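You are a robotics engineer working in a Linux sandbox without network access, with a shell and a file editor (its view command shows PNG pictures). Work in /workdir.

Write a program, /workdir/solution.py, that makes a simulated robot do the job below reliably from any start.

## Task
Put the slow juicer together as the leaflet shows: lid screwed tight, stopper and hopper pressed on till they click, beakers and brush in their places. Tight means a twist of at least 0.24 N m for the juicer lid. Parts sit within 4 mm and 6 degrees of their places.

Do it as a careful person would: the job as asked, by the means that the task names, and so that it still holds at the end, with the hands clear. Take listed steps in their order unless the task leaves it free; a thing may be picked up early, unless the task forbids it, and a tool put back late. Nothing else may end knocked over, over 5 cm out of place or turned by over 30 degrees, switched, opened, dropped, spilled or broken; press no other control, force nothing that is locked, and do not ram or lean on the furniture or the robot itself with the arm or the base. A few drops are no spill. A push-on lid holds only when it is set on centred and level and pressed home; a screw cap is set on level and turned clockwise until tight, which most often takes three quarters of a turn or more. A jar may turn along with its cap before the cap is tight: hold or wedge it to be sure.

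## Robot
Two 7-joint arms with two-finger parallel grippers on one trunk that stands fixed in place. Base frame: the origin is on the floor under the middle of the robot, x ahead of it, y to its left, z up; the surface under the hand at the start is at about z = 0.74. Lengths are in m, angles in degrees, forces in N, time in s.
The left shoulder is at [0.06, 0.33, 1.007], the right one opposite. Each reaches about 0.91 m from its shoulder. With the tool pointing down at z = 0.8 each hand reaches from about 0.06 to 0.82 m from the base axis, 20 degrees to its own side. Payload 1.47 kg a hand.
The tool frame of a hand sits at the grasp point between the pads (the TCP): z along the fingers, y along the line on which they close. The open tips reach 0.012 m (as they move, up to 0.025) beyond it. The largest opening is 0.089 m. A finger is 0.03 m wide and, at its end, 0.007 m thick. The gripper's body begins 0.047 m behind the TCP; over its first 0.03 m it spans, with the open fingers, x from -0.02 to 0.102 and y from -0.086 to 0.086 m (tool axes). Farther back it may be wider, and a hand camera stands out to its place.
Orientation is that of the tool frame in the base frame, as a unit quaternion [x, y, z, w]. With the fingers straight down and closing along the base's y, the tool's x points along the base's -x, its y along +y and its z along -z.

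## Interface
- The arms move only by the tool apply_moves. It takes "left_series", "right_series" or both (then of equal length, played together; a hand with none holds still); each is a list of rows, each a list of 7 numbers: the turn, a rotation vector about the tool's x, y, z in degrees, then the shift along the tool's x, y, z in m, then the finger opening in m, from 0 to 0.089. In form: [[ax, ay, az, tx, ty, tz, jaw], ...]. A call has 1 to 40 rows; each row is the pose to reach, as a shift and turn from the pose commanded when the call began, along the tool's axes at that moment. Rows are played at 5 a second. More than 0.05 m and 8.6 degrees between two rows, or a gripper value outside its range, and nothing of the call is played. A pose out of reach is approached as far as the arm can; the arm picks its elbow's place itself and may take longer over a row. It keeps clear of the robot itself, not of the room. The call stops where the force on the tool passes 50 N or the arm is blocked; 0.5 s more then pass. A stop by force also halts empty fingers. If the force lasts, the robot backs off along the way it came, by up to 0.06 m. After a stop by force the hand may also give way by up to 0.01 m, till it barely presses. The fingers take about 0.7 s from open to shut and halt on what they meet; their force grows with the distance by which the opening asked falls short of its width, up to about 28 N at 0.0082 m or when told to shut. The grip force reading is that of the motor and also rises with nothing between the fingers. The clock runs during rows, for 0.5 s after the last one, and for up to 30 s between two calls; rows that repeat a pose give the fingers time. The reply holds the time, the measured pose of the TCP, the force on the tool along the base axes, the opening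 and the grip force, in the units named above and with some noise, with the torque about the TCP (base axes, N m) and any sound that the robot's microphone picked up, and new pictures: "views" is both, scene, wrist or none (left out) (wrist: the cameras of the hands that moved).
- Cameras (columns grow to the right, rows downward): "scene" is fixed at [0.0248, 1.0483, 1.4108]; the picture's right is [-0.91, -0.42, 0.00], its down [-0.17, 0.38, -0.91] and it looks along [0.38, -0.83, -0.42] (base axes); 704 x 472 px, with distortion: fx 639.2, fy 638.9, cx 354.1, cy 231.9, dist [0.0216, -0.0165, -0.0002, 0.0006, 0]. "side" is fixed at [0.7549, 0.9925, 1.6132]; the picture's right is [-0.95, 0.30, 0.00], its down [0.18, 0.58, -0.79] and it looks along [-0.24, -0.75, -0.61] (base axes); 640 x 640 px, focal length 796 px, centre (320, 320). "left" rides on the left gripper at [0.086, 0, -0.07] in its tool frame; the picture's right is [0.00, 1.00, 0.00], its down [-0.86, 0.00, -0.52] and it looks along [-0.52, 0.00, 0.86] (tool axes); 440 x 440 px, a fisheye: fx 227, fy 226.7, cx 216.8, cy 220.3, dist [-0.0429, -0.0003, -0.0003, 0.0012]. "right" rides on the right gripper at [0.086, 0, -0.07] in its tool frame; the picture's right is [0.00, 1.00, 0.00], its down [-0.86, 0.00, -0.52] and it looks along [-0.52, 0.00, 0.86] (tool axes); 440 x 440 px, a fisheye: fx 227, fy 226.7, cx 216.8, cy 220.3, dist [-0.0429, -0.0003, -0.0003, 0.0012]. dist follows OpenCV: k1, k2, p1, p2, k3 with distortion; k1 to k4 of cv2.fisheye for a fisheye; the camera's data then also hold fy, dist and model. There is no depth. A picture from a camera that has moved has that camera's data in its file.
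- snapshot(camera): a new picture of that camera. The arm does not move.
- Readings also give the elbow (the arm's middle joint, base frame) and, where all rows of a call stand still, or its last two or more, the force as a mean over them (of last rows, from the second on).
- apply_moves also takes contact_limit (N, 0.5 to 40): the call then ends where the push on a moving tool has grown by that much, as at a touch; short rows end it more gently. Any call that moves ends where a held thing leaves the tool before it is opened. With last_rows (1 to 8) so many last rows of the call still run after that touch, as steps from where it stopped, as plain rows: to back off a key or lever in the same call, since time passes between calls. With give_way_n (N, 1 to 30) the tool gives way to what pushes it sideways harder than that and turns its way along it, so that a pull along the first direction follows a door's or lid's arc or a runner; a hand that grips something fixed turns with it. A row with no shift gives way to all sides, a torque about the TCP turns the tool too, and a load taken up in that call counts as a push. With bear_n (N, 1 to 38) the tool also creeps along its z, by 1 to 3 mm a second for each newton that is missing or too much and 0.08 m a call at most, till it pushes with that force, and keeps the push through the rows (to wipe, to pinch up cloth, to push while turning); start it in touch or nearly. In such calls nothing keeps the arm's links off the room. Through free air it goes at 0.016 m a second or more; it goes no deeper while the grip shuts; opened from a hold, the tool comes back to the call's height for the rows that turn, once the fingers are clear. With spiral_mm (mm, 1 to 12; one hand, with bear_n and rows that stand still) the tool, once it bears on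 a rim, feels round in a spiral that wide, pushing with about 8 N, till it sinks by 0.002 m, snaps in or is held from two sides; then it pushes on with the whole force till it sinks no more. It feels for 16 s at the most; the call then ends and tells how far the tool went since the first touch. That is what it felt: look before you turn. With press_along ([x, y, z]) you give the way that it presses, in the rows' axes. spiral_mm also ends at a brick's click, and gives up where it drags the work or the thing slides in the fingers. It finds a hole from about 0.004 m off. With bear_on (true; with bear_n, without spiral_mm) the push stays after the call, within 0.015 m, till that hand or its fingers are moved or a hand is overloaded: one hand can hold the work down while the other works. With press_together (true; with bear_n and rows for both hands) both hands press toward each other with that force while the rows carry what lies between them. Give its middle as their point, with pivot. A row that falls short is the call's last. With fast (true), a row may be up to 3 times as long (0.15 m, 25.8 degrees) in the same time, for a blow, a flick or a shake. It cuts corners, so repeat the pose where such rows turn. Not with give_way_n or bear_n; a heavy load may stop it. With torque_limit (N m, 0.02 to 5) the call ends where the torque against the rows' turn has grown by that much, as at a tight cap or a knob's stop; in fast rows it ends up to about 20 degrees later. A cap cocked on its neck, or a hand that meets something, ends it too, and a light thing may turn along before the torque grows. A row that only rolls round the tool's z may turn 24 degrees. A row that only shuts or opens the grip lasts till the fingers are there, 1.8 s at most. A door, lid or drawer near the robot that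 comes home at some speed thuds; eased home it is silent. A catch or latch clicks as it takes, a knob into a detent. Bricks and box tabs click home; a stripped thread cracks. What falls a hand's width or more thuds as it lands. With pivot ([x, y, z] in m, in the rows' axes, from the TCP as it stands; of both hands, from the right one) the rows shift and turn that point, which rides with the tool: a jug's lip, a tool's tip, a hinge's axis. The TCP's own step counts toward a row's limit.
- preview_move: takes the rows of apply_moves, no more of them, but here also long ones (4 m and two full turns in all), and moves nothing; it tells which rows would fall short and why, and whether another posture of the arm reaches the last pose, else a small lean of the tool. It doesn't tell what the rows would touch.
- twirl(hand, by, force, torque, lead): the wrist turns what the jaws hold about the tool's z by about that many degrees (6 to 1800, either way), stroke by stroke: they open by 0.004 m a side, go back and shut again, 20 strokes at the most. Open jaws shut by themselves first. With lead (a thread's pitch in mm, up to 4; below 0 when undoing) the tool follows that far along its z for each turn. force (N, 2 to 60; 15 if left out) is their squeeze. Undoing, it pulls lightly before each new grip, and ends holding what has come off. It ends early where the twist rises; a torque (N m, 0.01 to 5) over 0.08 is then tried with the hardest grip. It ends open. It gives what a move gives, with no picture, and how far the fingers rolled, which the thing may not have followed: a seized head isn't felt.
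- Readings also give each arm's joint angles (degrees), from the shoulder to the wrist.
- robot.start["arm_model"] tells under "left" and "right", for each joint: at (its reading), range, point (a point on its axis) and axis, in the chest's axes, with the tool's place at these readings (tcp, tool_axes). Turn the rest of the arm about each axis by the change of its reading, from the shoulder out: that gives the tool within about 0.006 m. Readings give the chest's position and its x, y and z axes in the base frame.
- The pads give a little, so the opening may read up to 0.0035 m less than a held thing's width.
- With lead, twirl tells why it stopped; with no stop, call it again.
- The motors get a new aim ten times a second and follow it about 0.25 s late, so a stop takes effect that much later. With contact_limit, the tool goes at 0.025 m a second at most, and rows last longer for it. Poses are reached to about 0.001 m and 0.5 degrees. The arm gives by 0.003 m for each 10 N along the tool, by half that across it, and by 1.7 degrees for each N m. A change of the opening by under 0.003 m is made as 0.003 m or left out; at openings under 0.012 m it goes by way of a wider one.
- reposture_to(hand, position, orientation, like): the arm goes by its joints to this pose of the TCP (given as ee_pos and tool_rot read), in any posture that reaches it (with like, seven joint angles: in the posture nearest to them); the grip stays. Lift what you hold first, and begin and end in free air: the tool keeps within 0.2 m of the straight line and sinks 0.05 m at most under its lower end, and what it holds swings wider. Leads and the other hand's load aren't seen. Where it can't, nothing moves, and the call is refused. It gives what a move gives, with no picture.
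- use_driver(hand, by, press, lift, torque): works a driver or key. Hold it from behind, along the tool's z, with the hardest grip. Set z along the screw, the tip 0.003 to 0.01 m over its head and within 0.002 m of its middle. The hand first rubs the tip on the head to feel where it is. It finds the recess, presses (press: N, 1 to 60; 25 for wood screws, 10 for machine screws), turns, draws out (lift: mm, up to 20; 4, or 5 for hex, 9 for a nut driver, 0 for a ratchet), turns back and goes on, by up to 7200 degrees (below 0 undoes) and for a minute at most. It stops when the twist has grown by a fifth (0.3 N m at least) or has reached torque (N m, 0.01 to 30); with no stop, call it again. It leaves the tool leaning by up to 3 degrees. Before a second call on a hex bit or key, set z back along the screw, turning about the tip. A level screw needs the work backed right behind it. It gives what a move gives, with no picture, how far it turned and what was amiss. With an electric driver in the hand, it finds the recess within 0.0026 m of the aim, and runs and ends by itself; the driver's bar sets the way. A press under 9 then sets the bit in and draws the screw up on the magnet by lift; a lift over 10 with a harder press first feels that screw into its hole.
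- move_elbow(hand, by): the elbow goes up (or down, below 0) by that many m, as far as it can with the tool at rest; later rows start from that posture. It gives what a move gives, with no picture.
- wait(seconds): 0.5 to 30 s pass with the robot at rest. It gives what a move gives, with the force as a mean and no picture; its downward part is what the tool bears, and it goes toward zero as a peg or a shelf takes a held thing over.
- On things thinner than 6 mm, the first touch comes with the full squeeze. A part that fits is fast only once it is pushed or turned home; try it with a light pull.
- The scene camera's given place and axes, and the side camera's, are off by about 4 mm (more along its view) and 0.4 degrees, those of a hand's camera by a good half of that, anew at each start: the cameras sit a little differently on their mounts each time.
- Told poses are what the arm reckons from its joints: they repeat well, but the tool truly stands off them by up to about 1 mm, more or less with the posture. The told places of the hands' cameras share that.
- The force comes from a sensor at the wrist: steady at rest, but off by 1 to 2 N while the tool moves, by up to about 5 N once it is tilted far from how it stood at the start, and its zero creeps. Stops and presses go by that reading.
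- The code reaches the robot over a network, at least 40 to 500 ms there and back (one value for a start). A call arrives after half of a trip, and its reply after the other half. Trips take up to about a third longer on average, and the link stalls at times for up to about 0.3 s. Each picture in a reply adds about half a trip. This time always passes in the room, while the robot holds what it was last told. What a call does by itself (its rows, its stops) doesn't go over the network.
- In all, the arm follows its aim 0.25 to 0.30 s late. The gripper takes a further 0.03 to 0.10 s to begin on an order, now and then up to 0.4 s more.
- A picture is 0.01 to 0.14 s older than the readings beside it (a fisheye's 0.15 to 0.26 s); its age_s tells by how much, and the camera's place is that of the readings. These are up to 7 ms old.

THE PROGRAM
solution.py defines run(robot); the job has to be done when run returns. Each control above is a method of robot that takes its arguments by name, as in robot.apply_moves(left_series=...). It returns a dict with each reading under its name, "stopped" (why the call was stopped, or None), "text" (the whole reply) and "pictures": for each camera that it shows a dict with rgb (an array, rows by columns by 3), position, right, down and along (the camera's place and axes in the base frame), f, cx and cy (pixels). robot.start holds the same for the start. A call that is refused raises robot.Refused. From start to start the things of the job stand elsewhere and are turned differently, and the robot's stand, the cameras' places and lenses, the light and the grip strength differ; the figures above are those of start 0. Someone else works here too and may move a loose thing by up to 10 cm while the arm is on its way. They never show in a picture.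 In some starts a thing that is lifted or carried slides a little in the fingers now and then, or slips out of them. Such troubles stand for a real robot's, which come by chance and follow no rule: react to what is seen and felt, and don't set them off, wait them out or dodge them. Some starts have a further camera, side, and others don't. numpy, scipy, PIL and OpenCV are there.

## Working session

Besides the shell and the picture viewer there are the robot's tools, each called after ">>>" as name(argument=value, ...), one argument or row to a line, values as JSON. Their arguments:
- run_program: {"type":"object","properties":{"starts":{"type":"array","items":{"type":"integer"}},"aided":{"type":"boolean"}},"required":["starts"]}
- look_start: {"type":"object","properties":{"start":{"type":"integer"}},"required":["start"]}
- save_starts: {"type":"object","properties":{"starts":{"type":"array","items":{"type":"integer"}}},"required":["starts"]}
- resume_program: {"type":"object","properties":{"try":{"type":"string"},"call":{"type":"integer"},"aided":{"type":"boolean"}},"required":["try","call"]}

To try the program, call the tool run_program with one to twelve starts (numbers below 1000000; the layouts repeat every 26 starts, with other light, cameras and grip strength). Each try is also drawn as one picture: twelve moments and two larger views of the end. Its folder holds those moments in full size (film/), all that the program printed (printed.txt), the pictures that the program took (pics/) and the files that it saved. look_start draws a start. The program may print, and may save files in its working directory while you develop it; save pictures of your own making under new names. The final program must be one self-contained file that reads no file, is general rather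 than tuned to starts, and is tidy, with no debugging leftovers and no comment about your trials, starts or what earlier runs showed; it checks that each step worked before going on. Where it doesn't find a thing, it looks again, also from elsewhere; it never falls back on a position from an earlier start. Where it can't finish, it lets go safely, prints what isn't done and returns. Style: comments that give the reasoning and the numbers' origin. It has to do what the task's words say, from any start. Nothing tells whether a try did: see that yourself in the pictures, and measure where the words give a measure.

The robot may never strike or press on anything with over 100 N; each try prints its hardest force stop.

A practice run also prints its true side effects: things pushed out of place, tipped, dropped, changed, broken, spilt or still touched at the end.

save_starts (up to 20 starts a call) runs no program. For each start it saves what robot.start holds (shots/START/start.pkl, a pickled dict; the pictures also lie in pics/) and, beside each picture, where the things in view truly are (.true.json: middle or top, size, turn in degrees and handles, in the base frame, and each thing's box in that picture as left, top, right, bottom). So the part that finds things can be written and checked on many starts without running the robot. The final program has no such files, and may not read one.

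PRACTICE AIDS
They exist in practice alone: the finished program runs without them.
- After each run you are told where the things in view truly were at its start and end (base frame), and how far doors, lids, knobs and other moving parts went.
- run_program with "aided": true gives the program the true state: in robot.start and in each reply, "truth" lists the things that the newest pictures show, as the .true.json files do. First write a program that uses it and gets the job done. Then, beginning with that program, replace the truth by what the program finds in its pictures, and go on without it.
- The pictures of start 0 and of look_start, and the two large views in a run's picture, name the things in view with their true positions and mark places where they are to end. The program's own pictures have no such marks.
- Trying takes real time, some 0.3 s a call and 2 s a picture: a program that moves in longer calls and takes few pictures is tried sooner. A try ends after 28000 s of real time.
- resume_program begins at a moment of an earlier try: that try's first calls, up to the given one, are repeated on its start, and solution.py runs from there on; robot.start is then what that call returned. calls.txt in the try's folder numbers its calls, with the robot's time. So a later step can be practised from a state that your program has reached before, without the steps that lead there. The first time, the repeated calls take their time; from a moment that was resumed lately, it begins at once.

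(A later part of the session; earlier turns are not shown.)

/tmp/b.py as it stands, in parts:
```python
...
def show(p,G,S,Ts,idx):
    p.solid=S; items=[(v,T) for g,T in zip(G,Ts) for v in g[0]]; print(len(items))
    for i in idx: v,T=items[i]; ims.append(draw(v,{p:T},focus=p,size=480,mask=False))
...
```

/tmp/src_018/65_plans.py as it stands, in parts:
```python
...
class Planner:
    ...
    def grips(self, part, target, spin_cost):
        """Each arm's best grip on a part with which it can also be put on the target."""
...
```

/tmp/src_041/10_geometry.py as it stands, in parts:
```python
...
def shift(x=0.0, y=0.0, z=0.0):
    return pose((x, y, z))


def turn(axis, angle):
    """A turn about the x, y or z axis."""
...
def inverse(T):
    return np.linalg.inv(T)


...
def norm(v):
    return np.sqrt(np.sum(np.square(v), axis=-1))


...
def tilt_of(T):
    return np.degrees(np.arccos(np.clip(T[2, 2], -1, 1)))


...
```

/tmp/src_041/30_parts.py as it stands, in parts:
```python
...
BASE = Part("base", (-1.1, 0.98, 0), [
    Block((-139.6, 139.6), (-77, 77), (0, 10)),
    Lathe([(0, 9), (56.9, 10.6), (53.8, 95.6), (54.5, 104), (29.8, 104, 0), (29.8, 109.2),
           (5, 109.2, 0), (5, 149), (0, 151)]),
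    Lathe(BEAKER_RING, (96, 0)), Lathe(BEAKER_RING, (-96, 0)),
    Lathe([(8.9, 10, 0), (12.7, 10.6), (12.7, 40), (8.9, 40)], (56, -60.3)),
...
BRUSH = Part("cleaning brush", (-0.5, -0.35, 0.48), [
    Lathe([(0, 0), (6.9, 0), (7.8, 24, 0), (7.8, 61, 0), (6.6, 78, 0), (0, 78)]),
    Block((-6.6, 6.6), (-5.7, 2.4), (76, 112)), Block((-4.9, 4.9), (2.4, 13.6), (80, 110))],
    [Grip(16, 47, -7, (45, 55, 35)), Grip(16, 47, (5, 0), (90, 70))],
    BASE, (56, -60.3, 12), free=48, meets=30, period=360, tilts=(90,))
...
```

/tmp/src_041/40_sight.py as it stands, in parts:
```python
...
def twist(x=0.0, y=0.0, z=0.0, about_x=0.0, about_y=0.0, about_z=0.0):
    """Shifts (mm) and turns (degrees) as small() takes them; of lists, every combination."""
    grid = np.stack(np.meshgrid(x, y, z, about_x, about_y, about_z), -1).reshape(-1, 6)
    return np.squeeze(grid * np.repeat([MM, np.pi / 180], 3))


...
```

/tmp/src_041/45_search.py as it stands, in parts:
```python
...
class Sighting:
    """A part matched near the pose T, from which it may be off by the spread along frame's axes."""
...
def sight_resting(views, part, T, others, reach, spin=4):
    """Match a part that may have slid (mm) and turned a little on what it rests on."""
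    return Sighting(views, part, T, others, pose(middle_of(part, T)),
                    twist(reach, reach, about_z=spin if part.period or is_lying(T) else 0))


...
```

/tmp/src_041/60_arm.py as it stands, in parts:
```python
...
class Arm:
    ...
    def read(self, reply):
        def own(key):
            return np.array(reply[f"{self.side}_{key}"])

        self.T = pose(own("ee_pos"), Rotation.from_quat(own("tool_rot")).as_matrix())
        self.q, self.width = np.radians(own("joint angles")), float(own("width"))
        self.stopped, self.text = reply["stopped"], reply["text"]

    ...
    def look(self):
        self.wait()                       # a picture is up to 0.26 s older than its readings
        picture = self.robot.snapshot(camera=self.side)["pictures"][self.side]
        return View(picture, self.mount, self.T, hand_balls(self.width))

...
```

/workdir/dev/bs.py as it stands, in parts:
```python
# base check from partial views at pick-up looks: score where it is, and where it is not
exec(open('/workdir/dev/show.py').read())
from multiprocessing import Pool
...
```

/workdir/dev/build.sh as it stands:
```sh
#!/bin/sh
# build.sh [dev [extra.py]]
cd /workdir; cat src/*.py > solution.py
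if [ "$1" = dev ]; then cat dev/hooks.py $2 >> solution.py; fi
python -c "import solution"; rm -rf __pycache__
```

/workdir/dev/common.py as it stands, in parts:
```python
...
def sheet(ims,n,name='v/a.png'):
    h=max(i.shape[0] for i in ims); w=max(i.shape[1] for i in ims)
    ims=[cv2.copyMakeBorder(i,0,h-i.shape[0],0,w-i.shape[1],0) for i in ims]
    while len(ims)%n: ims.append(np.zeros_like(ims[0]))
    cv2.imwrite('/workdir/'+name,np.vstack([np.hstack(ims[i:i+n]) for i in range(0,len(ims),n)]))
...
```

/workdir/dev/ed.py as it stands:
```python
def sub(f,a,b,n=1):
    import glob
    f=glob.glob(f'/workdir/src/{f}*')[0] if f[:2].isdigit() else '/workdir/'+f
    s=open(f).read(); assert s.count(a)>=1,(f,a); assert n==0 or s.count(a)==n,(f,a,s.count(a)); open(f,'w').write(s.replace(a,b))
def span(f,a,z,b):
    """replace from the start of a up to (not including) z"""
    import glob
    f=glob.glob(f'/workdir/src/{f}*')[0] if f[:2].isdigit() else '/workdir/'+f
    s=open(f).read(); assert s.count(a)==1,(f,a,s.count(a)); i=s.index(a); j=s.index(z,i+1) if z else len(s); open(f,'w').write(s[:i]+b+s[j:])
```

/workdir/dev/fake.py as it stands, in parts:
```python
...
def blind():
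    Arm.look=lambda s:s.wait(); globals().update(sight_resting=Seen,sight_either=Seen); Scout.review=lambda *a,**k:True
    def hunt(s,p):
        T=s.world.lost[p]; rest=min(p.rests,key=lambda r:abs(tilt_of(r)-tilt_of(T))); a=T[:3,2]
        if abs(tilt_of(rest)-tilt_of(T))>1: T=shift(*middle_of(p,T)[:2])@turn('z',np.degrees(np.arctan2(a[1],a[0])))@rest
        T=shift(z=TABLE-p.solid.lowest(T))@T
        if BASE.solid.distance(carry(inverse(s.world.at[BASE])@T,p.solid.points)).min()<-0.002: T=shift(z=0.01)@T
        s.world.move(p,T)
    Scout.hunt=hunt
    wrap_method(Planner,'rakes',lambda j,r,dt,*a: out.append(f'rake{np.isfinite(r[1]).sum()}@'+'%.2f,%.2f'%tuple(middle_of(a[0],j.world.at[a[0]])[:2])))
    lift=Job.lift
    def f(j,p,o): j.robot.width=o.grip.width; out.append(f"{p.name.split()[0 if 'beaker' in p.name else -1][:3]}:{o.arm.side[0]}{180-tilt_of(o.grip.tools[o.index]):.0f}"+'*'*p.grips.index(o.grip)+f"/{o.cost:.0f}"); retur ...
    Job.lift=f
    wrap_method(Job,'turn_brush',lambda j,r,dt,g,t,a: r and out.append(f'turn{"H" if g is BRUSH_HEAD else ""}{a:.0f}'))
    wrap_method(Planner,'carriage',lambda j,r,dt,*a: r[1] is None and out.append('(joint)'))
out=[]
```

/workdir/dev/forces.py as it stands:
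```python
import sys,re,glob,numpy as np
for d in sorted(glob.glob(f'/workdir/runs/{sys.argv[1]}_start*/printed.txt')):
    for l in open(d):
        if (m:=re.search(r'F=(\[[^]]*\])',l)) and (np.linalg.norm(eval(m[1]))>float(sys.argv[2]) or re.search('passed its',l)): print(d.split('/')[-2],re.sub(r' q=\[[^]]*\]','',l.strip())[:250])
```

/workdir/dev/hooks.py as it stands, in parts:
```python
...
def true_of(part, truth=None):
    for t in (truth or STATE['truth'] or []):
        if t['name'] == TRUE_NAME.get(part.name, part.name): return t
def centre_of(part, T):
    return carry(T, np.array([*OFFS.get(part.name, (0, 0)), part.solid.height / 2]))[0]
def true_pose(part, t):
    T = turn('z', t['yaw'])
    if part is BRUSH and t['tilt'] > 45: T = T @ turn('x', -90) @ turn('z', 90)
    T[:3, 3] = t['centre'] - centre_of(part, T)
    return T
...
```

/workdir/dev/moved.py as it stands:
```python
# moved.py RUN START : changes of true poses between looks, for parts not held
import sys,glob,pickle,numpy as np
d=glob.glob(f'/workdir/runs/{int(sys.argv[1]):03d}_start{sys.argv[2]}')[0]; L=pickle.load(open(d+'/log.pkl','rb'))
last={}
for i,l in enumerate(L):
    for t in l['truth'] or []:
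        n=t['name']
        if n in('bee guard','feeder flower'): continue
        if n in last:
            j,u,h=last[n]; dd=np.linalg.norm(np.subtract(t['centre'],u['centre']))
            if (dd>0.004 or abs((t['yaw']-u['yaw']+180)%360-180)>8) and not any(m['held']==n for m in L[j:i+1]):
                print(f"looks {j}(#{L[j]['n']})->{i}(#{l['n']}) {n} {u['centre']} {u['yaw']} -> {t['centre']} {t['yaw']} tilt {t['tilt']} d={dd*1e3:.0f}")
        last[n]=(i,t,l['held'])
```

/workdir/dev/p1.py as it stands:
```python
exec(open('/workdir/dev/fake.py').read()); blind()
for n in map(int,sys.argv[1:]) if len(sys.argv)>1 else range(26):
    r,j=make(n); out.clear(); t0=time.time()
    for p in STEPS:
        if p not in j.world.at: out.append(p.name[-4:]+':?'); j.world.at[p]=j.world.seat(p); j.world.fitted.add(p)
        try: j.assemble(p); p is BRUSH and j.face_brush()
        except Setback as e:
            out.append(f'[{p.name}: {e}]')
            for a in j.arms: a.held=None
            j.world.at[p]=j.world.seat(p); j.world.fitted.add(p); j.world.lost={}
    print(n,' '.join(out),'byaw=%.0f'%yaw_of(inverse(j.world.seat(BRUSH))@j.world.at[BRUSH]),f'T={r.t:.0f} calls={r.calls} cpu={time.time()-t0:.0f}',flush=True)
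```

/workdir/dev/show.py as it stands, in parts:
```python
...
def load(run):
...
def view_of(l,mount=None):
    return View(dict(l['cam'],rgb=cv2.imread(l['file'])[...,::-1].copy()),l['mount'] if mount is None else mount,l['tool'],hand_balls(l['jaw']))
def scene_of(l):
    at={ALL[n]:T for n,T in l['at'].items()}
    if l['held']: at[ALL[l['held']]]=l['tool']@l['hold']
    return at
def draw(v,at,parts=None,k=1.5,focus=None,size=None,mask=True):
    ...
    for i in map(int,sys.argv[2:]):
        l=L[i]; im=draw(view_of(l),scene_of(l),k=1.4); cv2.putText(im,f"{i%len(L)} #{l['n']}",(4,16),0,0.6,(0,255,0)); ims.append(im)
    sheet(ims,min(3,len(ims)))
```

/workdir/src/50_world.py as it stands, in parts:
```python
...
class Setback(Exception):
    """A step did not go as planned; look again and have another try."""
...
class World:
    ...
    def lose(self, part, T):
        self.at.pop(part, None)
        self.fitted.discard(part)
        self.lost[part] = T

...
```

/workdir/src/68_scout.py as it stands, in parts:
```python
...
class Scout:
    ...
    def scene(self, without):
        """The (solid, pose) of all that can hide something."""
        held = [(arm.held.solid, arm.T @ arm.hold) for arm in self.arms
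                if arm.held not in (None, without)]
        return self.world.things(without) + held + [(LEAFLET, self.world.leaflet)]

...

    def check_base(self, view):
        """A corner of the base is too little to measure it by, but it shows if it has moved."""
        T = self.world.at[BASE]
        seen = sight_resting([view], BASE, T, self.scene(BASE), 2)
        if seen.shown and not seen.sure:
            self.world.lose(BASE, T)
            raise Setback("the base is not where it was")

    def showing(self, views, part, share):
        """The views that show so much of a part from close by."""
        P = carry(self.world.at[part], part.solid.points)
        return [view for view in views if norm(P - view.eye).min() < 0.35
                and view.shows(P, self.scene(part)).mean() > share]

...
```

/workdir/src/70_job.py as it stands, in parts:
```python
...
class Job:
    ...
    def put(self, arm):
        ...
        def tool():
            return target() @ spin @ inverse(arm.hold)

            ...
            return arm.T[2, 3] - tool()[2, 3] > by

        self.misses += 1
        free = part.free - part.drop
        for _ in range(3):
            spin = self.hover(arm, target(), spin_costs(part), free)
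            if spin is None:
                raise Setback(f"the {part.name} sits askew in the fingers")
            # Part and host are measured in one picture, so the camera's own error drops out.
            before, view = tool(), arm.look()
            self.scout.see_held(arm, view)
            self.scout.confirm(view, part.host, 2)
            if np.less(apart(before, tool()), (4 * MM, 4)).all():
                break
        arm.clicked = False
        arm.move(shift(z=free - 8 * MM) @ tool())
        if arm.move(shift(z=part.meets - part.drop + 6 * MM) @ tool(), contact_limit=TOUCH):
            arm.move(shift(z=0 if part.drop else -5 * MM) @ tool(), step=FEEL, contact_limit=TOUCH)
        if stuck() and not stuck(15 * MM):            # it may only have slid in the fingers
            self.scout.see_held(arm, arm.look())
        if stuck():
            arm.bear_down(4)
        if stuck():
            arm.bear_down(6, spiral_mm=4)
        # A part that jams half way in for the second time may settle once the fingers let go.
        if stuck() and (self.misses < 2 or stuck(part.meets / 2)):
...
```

```bash
cd /workdir; export OMP_NUM_THREADS=1; sed -i 's/globals().update(sight_resting=Seen,sight_either=Seen)/globals().update(sight_resting=Seen,sight_either=Seen,end_to_match=lambda v,p,T,o:T)/' dev/fake.py; for s in 312 315 316 317; do echo "== $s"; awk '/^    #/{n=$1} /^(Setback|Traceback|REFUSED|Not done|The juicer|[A-Za-z]*Error)/{print n, substr($0,1,110)}' runs/046_start$s/printed.txt | sed 's/Setback: //' | tr '\n' ';'; echo; grep "check_base" runs/046_start$s/printed.txt | awk '{printf "%s %s; ", $3,$4}'; echo; python dev/moved.py 46 $s | cut -c1-160; done; python dev/forces.py 46 7 | cut -c1-200 | head -20; python - <<'E'
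import pickle
for r in pickle.load(open('/tmp/bs.pkl','rb'))[:6:3]: print(r)
E
```

```text
== 312
#348 The juicer is put together.;
s=0.69 n=267; s=0.71 n=331; s=0.90 n=46; s=0.73 n=235; s=0.67 n=230; s=0.61 n=346; s=0.66 n=225; s=0.57 n=437; s=0.63 n=323; s=0.68 n=339; s=0.00 n=0; s=0.63 n=483; 
looks 39(#220)->40(#227) juicer lid [0.581, -0.038, 0.947] -95.0 -> [0.58, -0.039, 0.944] 85.0 tilt 0 d=3
looks 53(#310)->54(#329) cleaning brush [0.518, -0.089, 0.808] -4.0 -> [0.52, -0.093, 0.808] -93.0 tilt 0 d=4
== 315
#320 the cleaning brush does not go down;#332 the cleaning brush does not go down;#334 REFUSED reposture_to it found no way there; nothing moved {'hand': 'right', 'position': [0.375, 0.183, 0.809],;#422 The juicer is put together.;
s=0.74 n=104; s=0.76 n=301; s=0.78 n=118; s=0.71 n=271; s=0.58 n=530; s=0.64 n=390; s=0.67 n=245; s=0.57 n=163; s=0.50 n=23; s=0.61 n=349; s=0.60 n=306; s=0.69 n=480; s=0.67 n=480; 
looks 40(#230)->41(#237) juicer lid [0.596, -0.017, 0.947] -89.0 -> [0.595, -0.018, 0.944] 91.0 tilt 0 d=3
looks 67(#388)->68(#400) cleaning brush [0.535, -0.071, 0.808] 16.0 -> [0.537, -0.075, 0.808] -90.0 tilt 0 d=4
== 316
#55 the pulp beaker slipped out of the fingers;#323 the juicer hopper is not where it was;#454 The juicer is put together.;
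s=0.76 n=275; s=0.68 n=255; s=0.60 n=347; s=0.00 n=0; s=0.70 n=185; s=0.65 n=211; s=0.51 n=603; s=0.50 n=420; s=0.56 n=127; s=0.84 n=34; s=0.58 n=453; s=0.00 n=0; s=0.56 n=307; s=0.64 n=217; s=0.57 n=348; s=0.74 n=292; 
looks 11(#50)->12(#59) pulp beaker [0.42, -0.159, 0.775] -46.0 -> [0.785, 0.087, 0.779] -68.0 tilt 106 d=440
looks 57(#310)->58(#316) juicer lid [0.642, 0.027, 0.947] 46.0 -> [0.642, 0.027, 0.944] -134.0 tilt 0 d=3
looks 59(#321)->60(#324) juicer hopper [0.76, 0.185, 0.761] 90.0 -> [0.806, 0.246, 0.761] 90.0 tilt 0 d=76
looks 78(#418)->79(#427) cleaning brush [0.704, -0.023, 0.808] 96.0 -> [0.704, -0.021, 0.808] 62.0 tilt 1 d=2
looks 79(#427)->80(#437) cleaning brush [0.704, -0.021, 0.808] 62.0 -> [0.707, -0.02, 0.808] 10.0 tilt 1 d=3
== 317
#199 the auger slipped out of the fingers;#434 The juicer is put together.;
s=0.71 n=463; s=0.71 n=115; s=0.71 n=90; s=0.65 n=248; s=0.66 n=296; s=0.64 n=110; s=0.86 n=226; s=0.60 n=316; s=0.67 n=364; s=0.65 n=117; s=0.67 n=165; s=0.61 n=244; s=0.73 n=418; 
looks 34(#196)->35(#204) auger [0.703, -0.252, 0.782] -99.0 -> [0.705, -0.179, 0.768] -55.0 tilt 81 d=74
looks 47(#262)->48(#269) juicer lid [0.585, -0.024, 0.947] -75.0 -> [0.584, -0.024, 0.944] 105.0 tilt 0 d=3
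looks 62(#352)->63(#361) cleaning brush [0.653, 0.026, 0.808] -111.0 -> [0.652, 0.025, 0.808] -131.0 tilt 0 d=1
looks 63(#361)->64(#370) cleaning brush [0.652, 0.025, 0.808] -131.0 -> [0.651, 0.024, 0.808] -151.0 tilt 0 d=1
looks 64(#370)->65(#379) cleaning brush [0.651, 0.024, 0.808] -151.0 -> [0.65, 0.024, 0.808] -162.0 tilt 1 d=1
looks 65(#379)->66(#389) cleaning brush [0.65, 0.024, 0.808] -162.0 -> [0.648, 0.024, 0.808] 158.0 tilt 0 d=2
looks 66(#389)->67(#397) cleaning brush [0.648, 0.024, 0.808] 158.0 -> [0.647, 0.025, 0.808] 138.0 tilt 0 d=1
looks 67(#397)->68(#406) cleaning brush [0.647, 0.025, 0.808] 138.0 -> [0.646, 0.026, 0.808] 117.0 tilt 0 d=1
looks 68(#406)->69(#417) cleaning brush [0.646, 0.026, 0.808] 117.0 -> [0.645, 0.028, 0.808] 85.0 tilt 0 d=2
('45.312', 30, np.True_, np.float64(0.6023306627822287), np.float64(0.26189497953076285), np.float64(0.028155338167161127), 266)
('45.312', 48, np.True_, np.float64(0.6474872541879096), np.float64(0.28050834237717254), np.float64(0.008864640541469059), 351)
```

```bash
cd /workdir && export OMP_NUM_THREADS=1; dev/seg.sh 46 315 303 340 | cut -c1-200; python - <<'E'
exec(open('/workdir/dev/show.py').read())
L=load('46.315'); ims=[]
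for l in [l for l in L if 305<l['n']<335 and l['file'] and l['held']][:3]:
    at=scene_of(l); v=view_of(l)
    ims.append(draw(v,at,[BRUSH,BASE],focus=BRUSH,size=520,mask=False)); cv2.putText(ims[-1],f"#{l['n']}",(4,16),0,0.6,(0,255,0))
sheet(ims,3)
E
grep -n -A12 "^BASE = " src/30_parts.py; sed -n '/^def fit(/,/^def [a-z_]*(/p' src/40_sight.py
```

```text
 #303 wait r p=[410.9 21.3 811. ] F=[-1.6, 0.7, -1.0] M=[-0.17, -0.23, 0.11] w=36.0 {} 
 confirm cleaning brush s=0.63 n=206 c=[426.1 -11. 747.8] yaw=119.5 tilt=90.0 | err=[ 0.1 -2. -0.2] ttilt=90
 #305 apply r p=[424.4 -1.6 774. ] F=[-1.2, 0.9, -1.5] M=[-0.24, -0.2, 0.06] w=36.0 {4, 'cl': 6} 
 #306 apply r p=[424.2 -0.8 774.1] F=[-1.2, 0.6, -0.7] M=[-0.15, -0.18, 0.09] w=16.0 {1} 
 #307 apply r p=[424.7 -1.5 808.9] F=[-1.2, 0.5, -1.5] M=[-0.17, -0.2, 0.08] w=16.0 {6} 
 #308 apply r p=[498.6 -72.5 868. ] F=[-1.8, -1.4, -1.7] M=[0.12, -0.34, 0.18] w=16.0 {40, 'cl': 8} 
 #309 apply r p=[507.8 -73.9 865.7] F=[-2.4, -1.4, -2.2] M=[0.1, -0.45, 0.18] w=16.0 {4, 'cl': 8} 
 #310 wait r p=[507.8 -74. 865.7] F=[-2.4, -1.2, -1.9] M=[0.09, -0.41, 0.16] w=16.0 {} 
 swung cleaning brush s=0.65 n=189 c=[536.8 -69.1 860.8] yaw=-0.1 tilt=7.2 | err=[3.8 0.9 3.8] ttilt=0 d=11.3
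 confirm base s=0.81 n=401 c=[594.1 -18.6 814.5] yaw=-90.1 tilt=0.0 | err=[ 0.1 -0.6 -0.5] ttilt=0
 #312 apply r p=[505.9 -68.4 864.9] F=[-1.9, -0.7, -1.9] M=[0.01, -0.36, 0.15] w=16.0 {23, 'cl': 8} 
 #313 wait r p=[505.9 -68.6 864.8] F=[-1.7, -1.0, -2.0] M=[0.04, -0.35, 0.17] w=16.0 {} 
 swung cleaning brush s=0.70 n=189 c=[534.2 -70.8 856.4] yaw=-15.2 tilt=0.3 | err=[ 4.2 -0.8 3.4] ttilt=7 d=0.8
 confirm base s=0.71 n=438 c=[593.9 -18.5 814.5] yaw=-90.0 tilt=0.0 | err=[-0.1 -0.5 -0.5] ttilt=0
 #315 apply r p=[505.8 -68.7 855.7] F=[-2.1, -0.8, -1.8] M=[0.02, -0.37, 0.16] w=16.0 {1} 
 #316 apply r p=[505.9 -68.9 852.8] F=[-1.9, -0.8, -1.7] M=[0.02, -0.34, 0.15] w=16.0 {1, 'cl': 4} 
 #317 apply r p=[506.6 -68.8 848.1] F=[-2.0, -0.6, -1.4] M=[0.03, -0.35, 0.15] w=16.0 {21, 'cl': 4} ["stop4 TOUCH
 #318 apply r p=[507.5 -68.9 847.6] F=[-2.4, -1.3, 4.5] M=[-0.06, -0.5, 0.16] w=16.0 {5, 'bear_n': 4} 
 #319 apply r p=[506.9 -66.9 846.9] F=[-3.7, -2.7, 4.2] M=[-0.07, -0.39, 0.13] w=16.0 {5, 'bear_n': 6, 'spiral_mm': 4} ['went: [-0.0006, 0.002, -0.0011]']
 #320 apply r p=[507.1 -66.6 861.3] F=[-2.2, -0.6, -1.7] M=[0.02, -0.37, 0.14] w=16.0 {3} 
Setback: the cleaning brush does not go down
 #321 apply r p=[506.8 -68.4 862.1] F=[-2.2, -0.9, -1.8] M=[0.03, -0.38, 0.17] w=16.0 {23, 'cl': 8} 
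 #322 wait r p=[506.8 -68.4 862. ] F=[-2.4, -0.8, -1.8] M=[0.03, -0.39, 0.17] w=16.0 {} 
 swung cleaning brush s=0.69 n=194 c=[534.4 -69.4 853.9] yaw=-10.7 tilt=0.9 | err=[3.4 0.6 2.9] ttilt=6 d=1.4
 confirm base s=0.72 n=447 c=[594. -18.6 814.5] yaw=-90.1 tilt=0.0 | err=[ 0. -0.6 -0.5] ttilt=0
 #324 apply r p=[506.8 -67.5 861.1] F=[-2.0, -1.0, -1.8] M=[0.03, -0.35, 0.18] w=16.0 {23, 'cl': 8} 
 #325 wait r p=[506.8 -67.5 861.1] F=[-2.1, -1.0, -2.1] M=[0.02, -0.39, 0.19] w=16.0 {} 
 swung cleaning brush s=0.63 n=199 c=[534.2 -70.5 853.2] yaw=-14.0 tilt=0.3 | err=[3.2 0.5 2.2] ttilt=5 d=0.1
 confirm base s=0.68 n=443 c=[593.9 -18.5 814.5] yaw=-90.1 tilt=0.0 | err=[-0.1 -0.5 -0.5] ttilt=0
 #327 apply r p=[507.5 -67.5 852.8] F=[-2.0, -0.7, -1.6] M=[0.01, -0.33, 0.15] w=16.0 {1} 
 #328 apply r p=[507.2 -66.7 849.6] F=[-1.8, -0.5, -2.0] M=[-0.03, -0.35, 0.13] w=16.0 {1, 'cl': 4} 
 #329 apply r p=[507.6 -66.4 846.4] F=[-2.2, -0.7, -1.9] M=[-0.01, -0.42, 0.17] w=16.0 {21, 'cl': 4} ["stop4 TOUCH
 #330 apply r p=[508.4 -66.4 846.3] F=[-1.5, -0.8, 2.2] M=[-0.04, -0.51, 0.17] w=16.0 {5, 'bear_n': 4} 
 #331 apply r p=[507. -68.1 845. ] F=[-2.3, -1.3, 4.9] M=[-0.11, -0.51, 0.16] w=15.6 {5, 'bear_n': 6, 'spiral_mm': 4} ['went: [-0.0014, -0.0015, -0.0013]']
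 #332 apply r p=[505.9 -68.3 859.6] F=[-2.2, -0.7, -2.1] M=[-0.01, -0.4, 0.16] w=15.6 {3} 
Setback: the cleaning brush does not go down
PLAN carriage none
 #333 apply r p=[505.5 -67.8 922. ] F=[-1.9, -0.8, -1.9] M=[0.0, -0.35, 0.16] w=15.6 {4} 
 #334 repos r p=[470.9 -88.1 921.6] F=[-1.9, -0.9, -2.2] M=[0.0, -0.38, 0.17] w=15.6 {} 
REFUSED reposture_to it found no way there; nothing moved {'hand': 'right', 'position': [0.375, 0.183, 0.809], 'orientation': [0.06, 0.923, 0.158, 0.347], 'like': [81.398, 29.375, -20.707, 115.804, -8
 #335 repos r p=[456.3 60. 908.9] F=[-1.9, -1.7, -1.9] M=[0.14, -0.37, 0.2] w=15.6 {} 
 #336 repos r p=[375. 183.2 809.7] F=[-1.8, -1.5, -1.2] M=[0.2, -0.28, 0.09] w=15.6 {} 
 #337 wait r p=[375.5 182.9 809.7] F=[-1.4, -1.5, -1.4] M=[0.2, -0.25, 0.1] w=15.6 {} 
 swung cleaning brush s=0.32 n=198 UNSURE c=[383.4 189.5 785.1] yaw=162.5 tilt=91.1 | err=[ 0.4 1.5 -0.9] ttilt=93 d=4.9
 swung cleaning brush s=0.14 n=203 UNSURE c=[381.9 182.7 784.1] yaw=143.7 tilt=138.9 | err=[-1.1 -5.3 -1.9] ttilt=93 d=13.4
 swung cleaning brush s=0.10 n=189 UNSURE c=[383.3 187.3 782.4] yaw=124.9 tilt=135.3 | err=[ 0.3 -0.7 -3.6] ttilt=93 d=21.2
 swung cleaning brush s=0.59 n=99 c=[398. 188.4 786. ] yaw=155.0 tilt=83.7 | err=[15. 0.4 0. ] ttilt=93 d=23.5
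 swung cleaning brush s=0.43 n=122 c=[377.5 184.9 780.1] yaw=168.7 tilt=73.7 | err=[-5.5 -3.1 -5.9] ttilt=93 d=2.9
 swung cleaning brush s=0.38 n=181 c=[373.5 184.6 778.4] yaw=170.0 tilt=72.7 | err=[-9.5 -3.4 -7.6] ttilt=93 d=10.9
 swung cleaning brush s=0.09 n=162 UNSURE c=[388.1 183.2 788.8] yaw=175.4 tilt=53.5 | err=[ 5.1 -4.8 2.8] ttilt=93 d=29.4
 #339 apply r p=[358.3 185.8 772.9] F=[-1.3, -1.4, -0.2] M=[0.18, -0.31, 0.15] w=15.6 {30, 'cl': 4} ["stop25 TOUCH
 #340 apply r p=[358.3 185.7 772.7] F=[-1.9, -1.6, -1.5] M=[0.17, -0.35, 0.15] w=35.6 {1} 
65:BASE = Part("base", (-1.1, 0.98, 0), [
66-    Block((-139.6, 139.6), (-77, 77), (0, 10)),
67-    Lathe([(0, 9), (56.9, 10.6), (53.8, 95.6), (54.5, 104), (29.8, 104, 0), (29.8, 109.2),
68-           (5, 109.2, 0), (5, 149), (0, 151)]),
69-    Lathe(BEAKER_RING, (96, 0)), Lathe(BEAKER_RING, (-96, 0)),
70-    Lathe([(8.9, 10, 0), (12.7, 10.6), (12.7, 40), (8.9, 40)], (56, -60.3)),
71-    Block((-17.3, 17.3), (46.5, 72), (10, 109)),
72-    Block((-17, -8), (57.5, 73), (109, 134)), Block((8, 17), (57.5, 73), (109, 134))],
73-    period=360)
74-BEAKER = [Lathe([(0, 0), (28.5, 0), (29, 70), (26, 70), (26, 3, 0), (0, 3)])]
75-BEAKER_GRIPS = [Grip(58, 52, 10), Grip(58, (40, 35, 30, 25), 10, (60, 90, 120, 135))]
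76-JUICE = Part("juice beaker", (0, 0.01, -0.03), BEAKER, BEAKER_GRIPS,
77-             BASE, (-96, 0, 12), free=26, meets=6, tilts=(0, 90, 180))
def fit(views, solid, T, others, frame, spread):
    """Match a solid that is thought to be at T; it may be off by the spread along frame's axes.

    Gives its pose, the share of its edge points that the pictures bear out, and their number.
    """
    seen = [(view, *view.edges(solid, T, others)) for view in views]
    seen = [entry for entry in seen if len(entry[1]) > 5]
    count = sum(len(P) for _, P, _ in seen)
    if not count:
        return T, 0.0, 0
    local = inverse(frame) @ T
    x = scatter(seen, frame, local, spread)
    for window in (3, 2, 1.5):
        found = [view.match(P, D, frame @ small(x) @ local, window) for view, P, D in seen]

        def misses(x):
            moved = frame @ small(x) @ local
            return np.concatenate([np.sum((view.project(carry(moved, P)) - pixels) * normal, 1)
                                   for (view, P, _), (pixels, normal, _) in zip(seen, found)])

        x = least_squares(misses, np.concatenate([f[2] for f in found]), x, spread)
    T = frame @ small(x) @ local
    return T, sum(view.support(P, D, T[None])[0] for view, P, D in seen) / count, count


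def rough_mount(view):
```

View /workdir/v/a.png

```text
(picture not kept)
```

```bash
cd /workdir; export OMP_NUM_THREADS=1; cat > dev/bh.py <<'E'
exec(open('/workdir/dev/show.py').read())
import os
def cases():
    if os.path.exists('/tmp/bh.pkl'): return pickle.load(open('/tmp/bh.pkl','rb'))
    C=[]
    for d in sorted(glob.glob('/workdir/runs/0[2-4]*_start*/log.pkl')):
        run='%d.%s'%(int(d.split('/')[3][:3]),d.split('/')[3][9:]); L=load(run)
        for p,l in zip(L,L[1:]):
            t=l['truth'] and true_of(BRUSH,l['truth'])
            if l['held']=='cleaning brush' and not p['held'] and l['file'] and t and tilt_of(l['tool']@l['hold'])<20: C.append((run,l))
    pickle.dump(C,open('/tmp/bh.pkl','wb')); return C
def setup(l):
    v=view_of(l); at=scene_of(l); T=at[BRUSH]; oth=[(p.solid,X) for p,X in at.items() if p is not BRUSH]
    pitch=np.degrees(np.arctan2(l['hold'][0,2],l['hold'][2,2])); pivot=l['tool']@BRUSH.grips[0].pivot@turn('y',pitch)
    return v,T,oth,pivot,pitch,true_of(BRUSH,l['truth'])
if sys.argv[0].endswith('bh.py'):
  for run,l in sorted(cases(),key=lambda c:c[1]['hold'][0,2]):
    v,T,oth,pivot,pitch,t=setup(l)
    close,wide=twist(0.8,0.8,0.5,0,1,2),twist(2.5,1,6,0,7,4)
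    near,far=(Sighting([v],BRUSH,T,oth,pivot,s) for s in (close,wide)); far=Sighting([v],BRUSH,far.T,oth,pivot,wide/3)
    e=lambda X:'%5.1f%5.1f%5.1f t%4.1f'%(*(pivot[:3,:3].T@(centre_of(BRUSH,X)-t['centre'])*1e3),tilt_of(X))
    print(f"{run:7s} p{pitch:4.0f} true t{t['tilt']:2d} | prior{e(T)} | near {near.score:.2f}{e(near.T)} | far {far.score:.2f}{e(far.T)} {'FAR' if far.score-0.03-0.4/np.sqrt(far.count+1)>near.score else ''}")
E
timeout 560 python dev/bh.py
```

```text
34.152  p-125 true t 1 | prior  0.6 -0.1  0.8 t 0.3 | near 0.68  0.2 -0.0  0.7 t 0.7 | far 0.65 -1.0  0.1  1.4 t 3.9 
21.11   p-125 true t 1 | prior  0.7  0.3  1.8 t 0.2 | near 0.68  0.0  2.6  1.2 t 1.3 | far 0.71 -0.6  2.6  1.5 t 2.7 
26.25   p-125 true t 1 | prior  0.1 -0.5 -0.8 t 0.0 | near 0.63  0.9 -0.1 -0.3 t 0.7 | far 0.70  2.1 -0.2 -0.0 t 1.6 FAR
40.248  p-125 true t 2 | prior  0.4 -0.4  0.3 t 0.1 | near 0.52  0.4 -0.3  0.4 t 0.5 | far 0.51  0.4 -0.2  0.6 t 1.2 
44.323  p-125 true t 1 | prior  0.6 -1.3  1.3 t 0.2 | near 0.61 -0.5 -0.2  1.3 t 0.4 | far 0.61 -1.6 -0.2  2.3 t 7.4 
21.8    p-135 true t 1 | prior  0.0 -0.1 -2.9 t 0.2 | near 0.55 -0.6  0.1 -2.7 t 0.7 | far 0.64  1.6  0.2  0.6 t 7.3 FAR
26.21   p-135 true t 1 | prior  0.1  0.6 -0.8 t 0.2 | near 0.61  0.3  1.8 -0.1 t 1.4 | far 0.61  0.7  1.8 -0.0 t 2.7 
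34.138  p-135 true t 1 | prior  0.7 -0.6  0.8 t 0.3 | near 0.60  0.6 -0.3  1.0 t 0.7 | far 0.62  1.8 -0.2  1.5 t 4.4 
21.9    p-135 true t 0 | prior -0.0 -0.5 -0.7 t 0.2 | near 0.56 -0.6  0.7 -0.5 t 1.3 | far 0.58 -1.1  0.6 -0.9 t 3.0 
29.31   p-135 true t 0 | prior -0.1  0.2  0.4 t 0.0 | near 0.60 -0.0  2.0  0.0 t 0.2 | far 0.56  0.5  2.0 -0.1 t 0.3 
45.314  p-135 true t 0 | prior  0.5  0.2  0.9 t 0.1 | near 0.49 -0.2  2.2  0.9 t 0.7 | far 0.48 -0.8  2.0 -0.5 t 3.6 
46.316  p-135 true t 1 | prior  1.0 -0.6  1.0 t 0.2 | near 0.61  1.4  1.4  0.8 t 0.5 | far 0.70  4.0  1.4  0.3 t 2.8 FAR
20.5    p-135 true t 1 | prior -0.6  0.8 -0.2 t 0.3 | near 0.57 -0.5 -0.7 -0.4 t 0.0 | far 0.61  0.7 -0.7  1.9 t 4.0 
46.317  p-135 true t 1 | prior  0.3 -0.1 -0.9 t 0.1 | near 0.61  0.9  1.8 -0.6 t 0.3 | far 0.61  1.8  1.8 -0.3 t 0.0 
26.22   p-135 true t 0 | prior  0.3  0.7 -2.0 t 0.3 | near 0.58  0.3  1.2 -1.3 t 1.8 | far 0.62  0.7  1.1  0.5 t 2.6 
21.10   p-135 true t 1 | prior  0.9 -1.4  2.2 t 0.2 | near 0.59  1.1  2.0  1.7 t 1.2 | far 0.59  0.7  1.9 -0.1 t 4.3 
34.143  p-135 true t 0 | prior  0.6  0.3  1.9 t 0.1 | near 0.48 -0.6  3.6  1.5 t 1.3 | far 0.46 -0.7  3.6  0.3 t 1.7 
39.197  p-135 true t 0 | prior -0.9 -0.8 -0.5 t 0.1 | near 0.56 -1.2  1.6 -0.4 t 0.8 | far 0.69  1.2  1.2 -0.6 t 2.0 FAR
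26.23   p-135 true t 0 | prior  0.7 -0.6 -0.7 t 0.2 | near 0.57  1.4  1.3 -1.1 t 0.2 | far 0.57  2.1  1.3 -1.0 t 0.6 
26.20   p-135 true t 1 | prior  0.2 -0.0 -2.0 t 0.2 | near 0.53 -0.4 -0.5 -2.0 t 1.2 | far 0.64  3.5 -0.4  1.7 t 7.8 FAR
22.19   p-135 true t 3 | prior -4.8 -0.1  0.3 t 0.2 | near 0.63 -4.8 -0.1  1.0 t 1.7 | far 0.69 -1.3  0.5  1.2 t 4.3 
29.48   p-135 true t 0 | prior  0.5 -0.5 -1.2 t 0.1 | near 0.54  1.0  0.0 -0.8 t 0.4 | far 0.59  2.4 -0.0 -0.5 t 0.7 
26.24   p-135 true t 1 | prior -0.3 -0.1 -2.1 t 0.3 | near 0.58  0.3 -0.1 -1.3 t 1.2 | far 0.56  0.8 -0.0 -0.9 t 0.8 
21.12   p-135 true t 0 | prior  0.3 -0.2  1.5 t 0.1 | near 0.51  0.2  3.3  1.4 t 0.0 | far 0.55  1.3  3.3  0.1 t 3.3 
39.191  p-135 true t 1 | prior  0.2 -1.0 -1.9 t 0.0 | near 0.65  0.6 -0.1 -1.4 t 0.5 | far 0.70 -1.2 -0.2  0.7 t 2.3 
22.16   p-135 true t 1 | prior  0.3 -0.8  1.5 t 0.2 | near 0.73  0.8  1.5  1.3 t 0.6 | far 0.78  1.8  1.5  1.0 t 0.6 
20.4    p-135 true t 0 | prior  0.5 -0.1  0.8 t 0.1 | near 0.47  0.8  1.0  0.8 t 0.7 | far 0.49  1.3  1.0  1.3 t 2.6 
45.312  p-135 true t 0 | prior  0.3 -0.1  0.8 t 0.1 | near 0.62 -0.2  2.4  0.5 t 0.2 | far 0.63 -0.3  2.3 -0.0 t 2.8 
40.255  p-135 true t 1 | prior  0.3 -0.9 -1.5 t 0.1 | near 0.57  0.6 -0.7 -0.8 t 0.4 | far 0.64  1.5 -0.7  0.8 t 4.5 FAR
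20.6    p-135 true t 0 | prior -0.3  0.2  0.8 t 0.3 | near 0.68  0.3  2.8  0.5 t 0.3 | far 0.72  0.6  2.8 -0.6 t 2.7 
40.191  p 125 true t 1 | prior -0.8  0.7 -0.6 t 0.0 | near 0.49 -0.2  1.9 -0.9 t 1.5 | far 0.56  2.4  1.6  3.8 t 0.4 FAR
29.28   p 125 true t 1 | prior -0.2  0.2 -1.0 t 0.1 | near 0.73  1.0  0.3 -0.7 t 1.0 | far 0.79  2.7  0.5  3.9 t 0.1 
34.149  p 125 true t 2 | prior  1.4  0.1  0.1 t 0.1 | near 0.59  1.7  1.0 -0.2 t 1.0 | far 0.58  1.7  1.0 -0.0 t 1.1 
45.313  p 125 true t 1 | prior -0.0  0.1 -1.3 t 0.1 | near 0.62  1.2  0.7 -0.9 t 0.3 | far 0.69  2.0  1.0  3.4 t 0.2 FAR
20.3    p 125 true t 0 | prior -0.5  0.8 -0.6 t 0.2 | near 0.71  1.0  0.1 -0.5 t 0.2 | far 0.79  1.8  0.4  3.2 t 0.3 FAR
45.349  p 125 true t 0 | prior -0.4  0.2 -1.6 t 0.2 | near 0.67  0.5  0.6 -1.3 t 0.4 | far 0.70  1.3  1.1  3.4 t 0.4 
46.312  p 125 true t 1 | prior  0.1  0.3 -1.3 t 0.0 | near 0.75  0.4 -0.6 -1.4 t 0.3 | far 0.74  0.5 -0.5 -0.3 t 0.5 
29.26   p 125 true t 0 | prior -0.3 -0.2 -1.4 t 0.3 | near 0.65  1.8  0.2 -1.3 t 0.3 | far 0.73  2.5  0.3  3.5 t 0.3 FAR
46.315  p 125 true t 0 | prior -1.1  0.7 -1.2 t 0.2 | near 0.61  0.8 -0.8 -0.8 t 0.6 | far 0.71 -3.8 -0.9  3.8 t 7.2 FAR
46.315  p 125 true t 0 | prior -0.7  1.2  1.5 t 0.0 | near 0.69  0.8  0.2  1.7 t 0.6 | far 0.73  1.0  0.2  1.9 t 0.7 
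22.17   p 110 true t 1 | prior -0.5 -0.2 -1.2 t 0.2 | near 0.59  0.4  0.6 -0.6 t 0.7 | far 0.70  2.1  0.8  1.4 t 0.2 FAR
```

```bash
cd /workdir && export OMP_NUM_THREADS=1; cat > /tmp/bh2.py <<'E'
exec(open('/workdir/dev/bh.py').read())
E=[];G=[]
for run,l in sorted(cases(),key=lambda c:c[1]['hold'][0,2]):
    v,T,oth,pivot,pitch,t=setup(l); at=scene_of(l); tb=true_of(BASE,l['truth'])
    if tb is not None:
        TB=true_pose(BASE,tb); o=[(p.solid,X) for p,X in at.items() if p is not BASE]
        sock=lambda X:((X@BRUSH.place)[:2,3]-(TB@BRUSH.place)[:2,3])*1e3
        E.append([pitch,*sock(at[BASE]),*sock(sight_resting([v],BASE,at[BASE],o,2).T)])
    close,wide=twist(0.8,0.8,0.5,0,1,2),twist(2.5,1,6,0,7,4); g=[pitch]
    for D in (np.eye(4),shift(z=.005),shift(x=.005),shift(x=-.005),turn('y',8),turn('y',-8)):
        X=pivot@D@inverse(pivot)@T
        near,far=(Sighting([v],BRUSH,X,oth,pivot,s) for s in (close,wide)); far=Sighting([v],BRUSH,far.T,oth,pivot,wide/3)
        g+=[far.score-near.score,norm((far.T-T)[:2,3])*1e3]
    G.append(g)
E=np.array(E);G=np.array(G)
for sg in (-1,1):
    e=E[E[:,0]*sg>0]; print('pitch sign',sg,len(e))
    for nm,x in (('before',e[:,1:3]),('now',e[:,3:5]),('mean',(e[:,1:3]+e[:,3:5])/2)): print('  socket',nm,np.percentile(norm(x),[50,80,95,100]))
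    g=G[G[:,0]*sg>0]
    for i,nm in enumerate(('none','z+5','x+5','x-5','ry+8','ry-8')): print('  ',nm,'gain',np.round(100*np.percentile(g[:,1+2*i],[0,20,50,80,100])),'far foot xy err',np.percentile(g[:,2+2*i],[20,50,80,100]))
E
timeout 560 python /tmp/bh2.py
```

```text
pitch sign -1 30
  socket before [1.1 1.6 2.2 2.5]
  socket now [1.5 2.2 2.8 3.2]
  socket mean [1.  1.5 2.  2.2]
   none gain [-4. -0.  3.  6. 13.] far foot xy err [1.9 3.  4.3 9. ]
   z+5 gain [-3.  2. 11. 20. 29.] far foot xy err [ 1.7  3.   5.6 16.8]
   x+5 gain [-8. -0.  4.  6. 23.] far foot xy err [1.9 2.7 4.2 6.9]
   x-5 gain [-2.  6.  9. 14. 19.] far foot xy err [ 2.   4.1 11.6 25.8]
   ry+8 gain [ 1.  6.  9. 13. 20.] far foot xy err [ 1.4  2.4  7.8 15.7]
   ry-8 gain [-12.   1.  11.  18.  33.] far foot xy err [ 1.8  3.   4.3 11.9]
pitch sign 1 11
  socket before [0.8 1.  1.4 1.5]
  socket now [0.9 1.2 1.5 1.6]
  socket mean [0.7 0.8 1.2 1.2]
   none gain [-1.  3.  7.  8. 11.] far foot xy err [1.7 2.6 3.  9.9]
   z+5 gain [-1.  4.  7. 10. 14.] far foot xy err [ 1.7  2.7  3.  10. ]
   x+5 gain [ 1.  5. 10. 15. 17.] far foot xy err [1.7 2.9 3.1 8.3]
   x-5 gain [ 3. 13. 19. 30. 38.] far foot xy err [ 9.2 12.4 14.7 17.8]
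   ry+8 gain [-0. 10. 15. 35. 38.] far foot xy err [ 2.   2.9 14.7 18. ]
   ry-8 gain [ 2. 13. 23. 36. 38.] far foot xy err [1.7 2.6 2.9 4.8]
```

```bash
cd /workdir && export OMP_NUM_THREADS=1 && grep -c "is_gone" src/*.py | grep -v ":0"; python - <<'E'
exec(open('/workdir/dev/ed.py').read())
span('68','    def check_base(','    def showing(','''    def is_gone(self, view, part, T):
        """Whether a part is not at T. A view too poor to measure it by can still tell that."""
        seen = sight_resting([view], part, T, self.scene(part), 2)
        return seen.shown and not seen.sure

    def check_base(self, view):
        if self.is_gone(view, BASE, self.world.at[BASE]):
            self.world.lose(BASE, self.world.at[BASE])
            raise Setback("the base is not where it was")

''')
sub('70','''            # Part and host are measured in one picture, so the camera's own error drops out.
            before, view = tool(), arm.look()
''','''            before, view = tool(), arm.look()
            # The slender brush shows its distance only to some 3 mm, more than its socket's play,
            # so its place in the grip is trusted until it is seen or felt to be wrong.
            trusted = part is BRUSH and self.misses == 1
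            if trusted and not self.scout.is_gone(view, part, arm.T @ arm.hold):
                self.scout.check_base(view)
                break
            # Part and host are measured in one picture, so the camera's own error drops out.
''')
E
cat > /tmp/bh3.py <<'E'
exec(open('/workdir/dev/bh.py').read())
G=[]
for run,l in cases():
    v,T,oth,pivot,pitch,t=setup(l)
    G.append([sight_resting([v],BRUSH,pivot@D@inverse(pivot)@T,oth,2).score for D in (np.eye(4),turn('y',20),turn('y',-20),turn('y',35),turn('y',-35))])
print(np.round(100*np.percentile(G,[0,20,50,80,100],axis=0)).T)
E
python /tmp/bh3.py; timeout 300 python dev/p1.py 0 | tail -3 | cut -c1-200; dev/build.sh dev
```

```text
[[42. 51. 59. 65. 72.]
 [31. 37. 45. 52. 63.]
 [ 8. 29. 39. 50. 54.]
 [16. 29. 36. 42. 60.]
 [-0. 25. 35. 44. 51.]]
0 jui:r0/0 pul:r0/0 sie:l0/2 bow:l0/1 sto:l15/4 fra:r0/3 con:r0/2 aug:r15/3 lid:r0/0 hop:l35/0 pus:r30/2 bru:l55/5 turnH-90 byaw=0 T=413 calls=239 cpu=14
```

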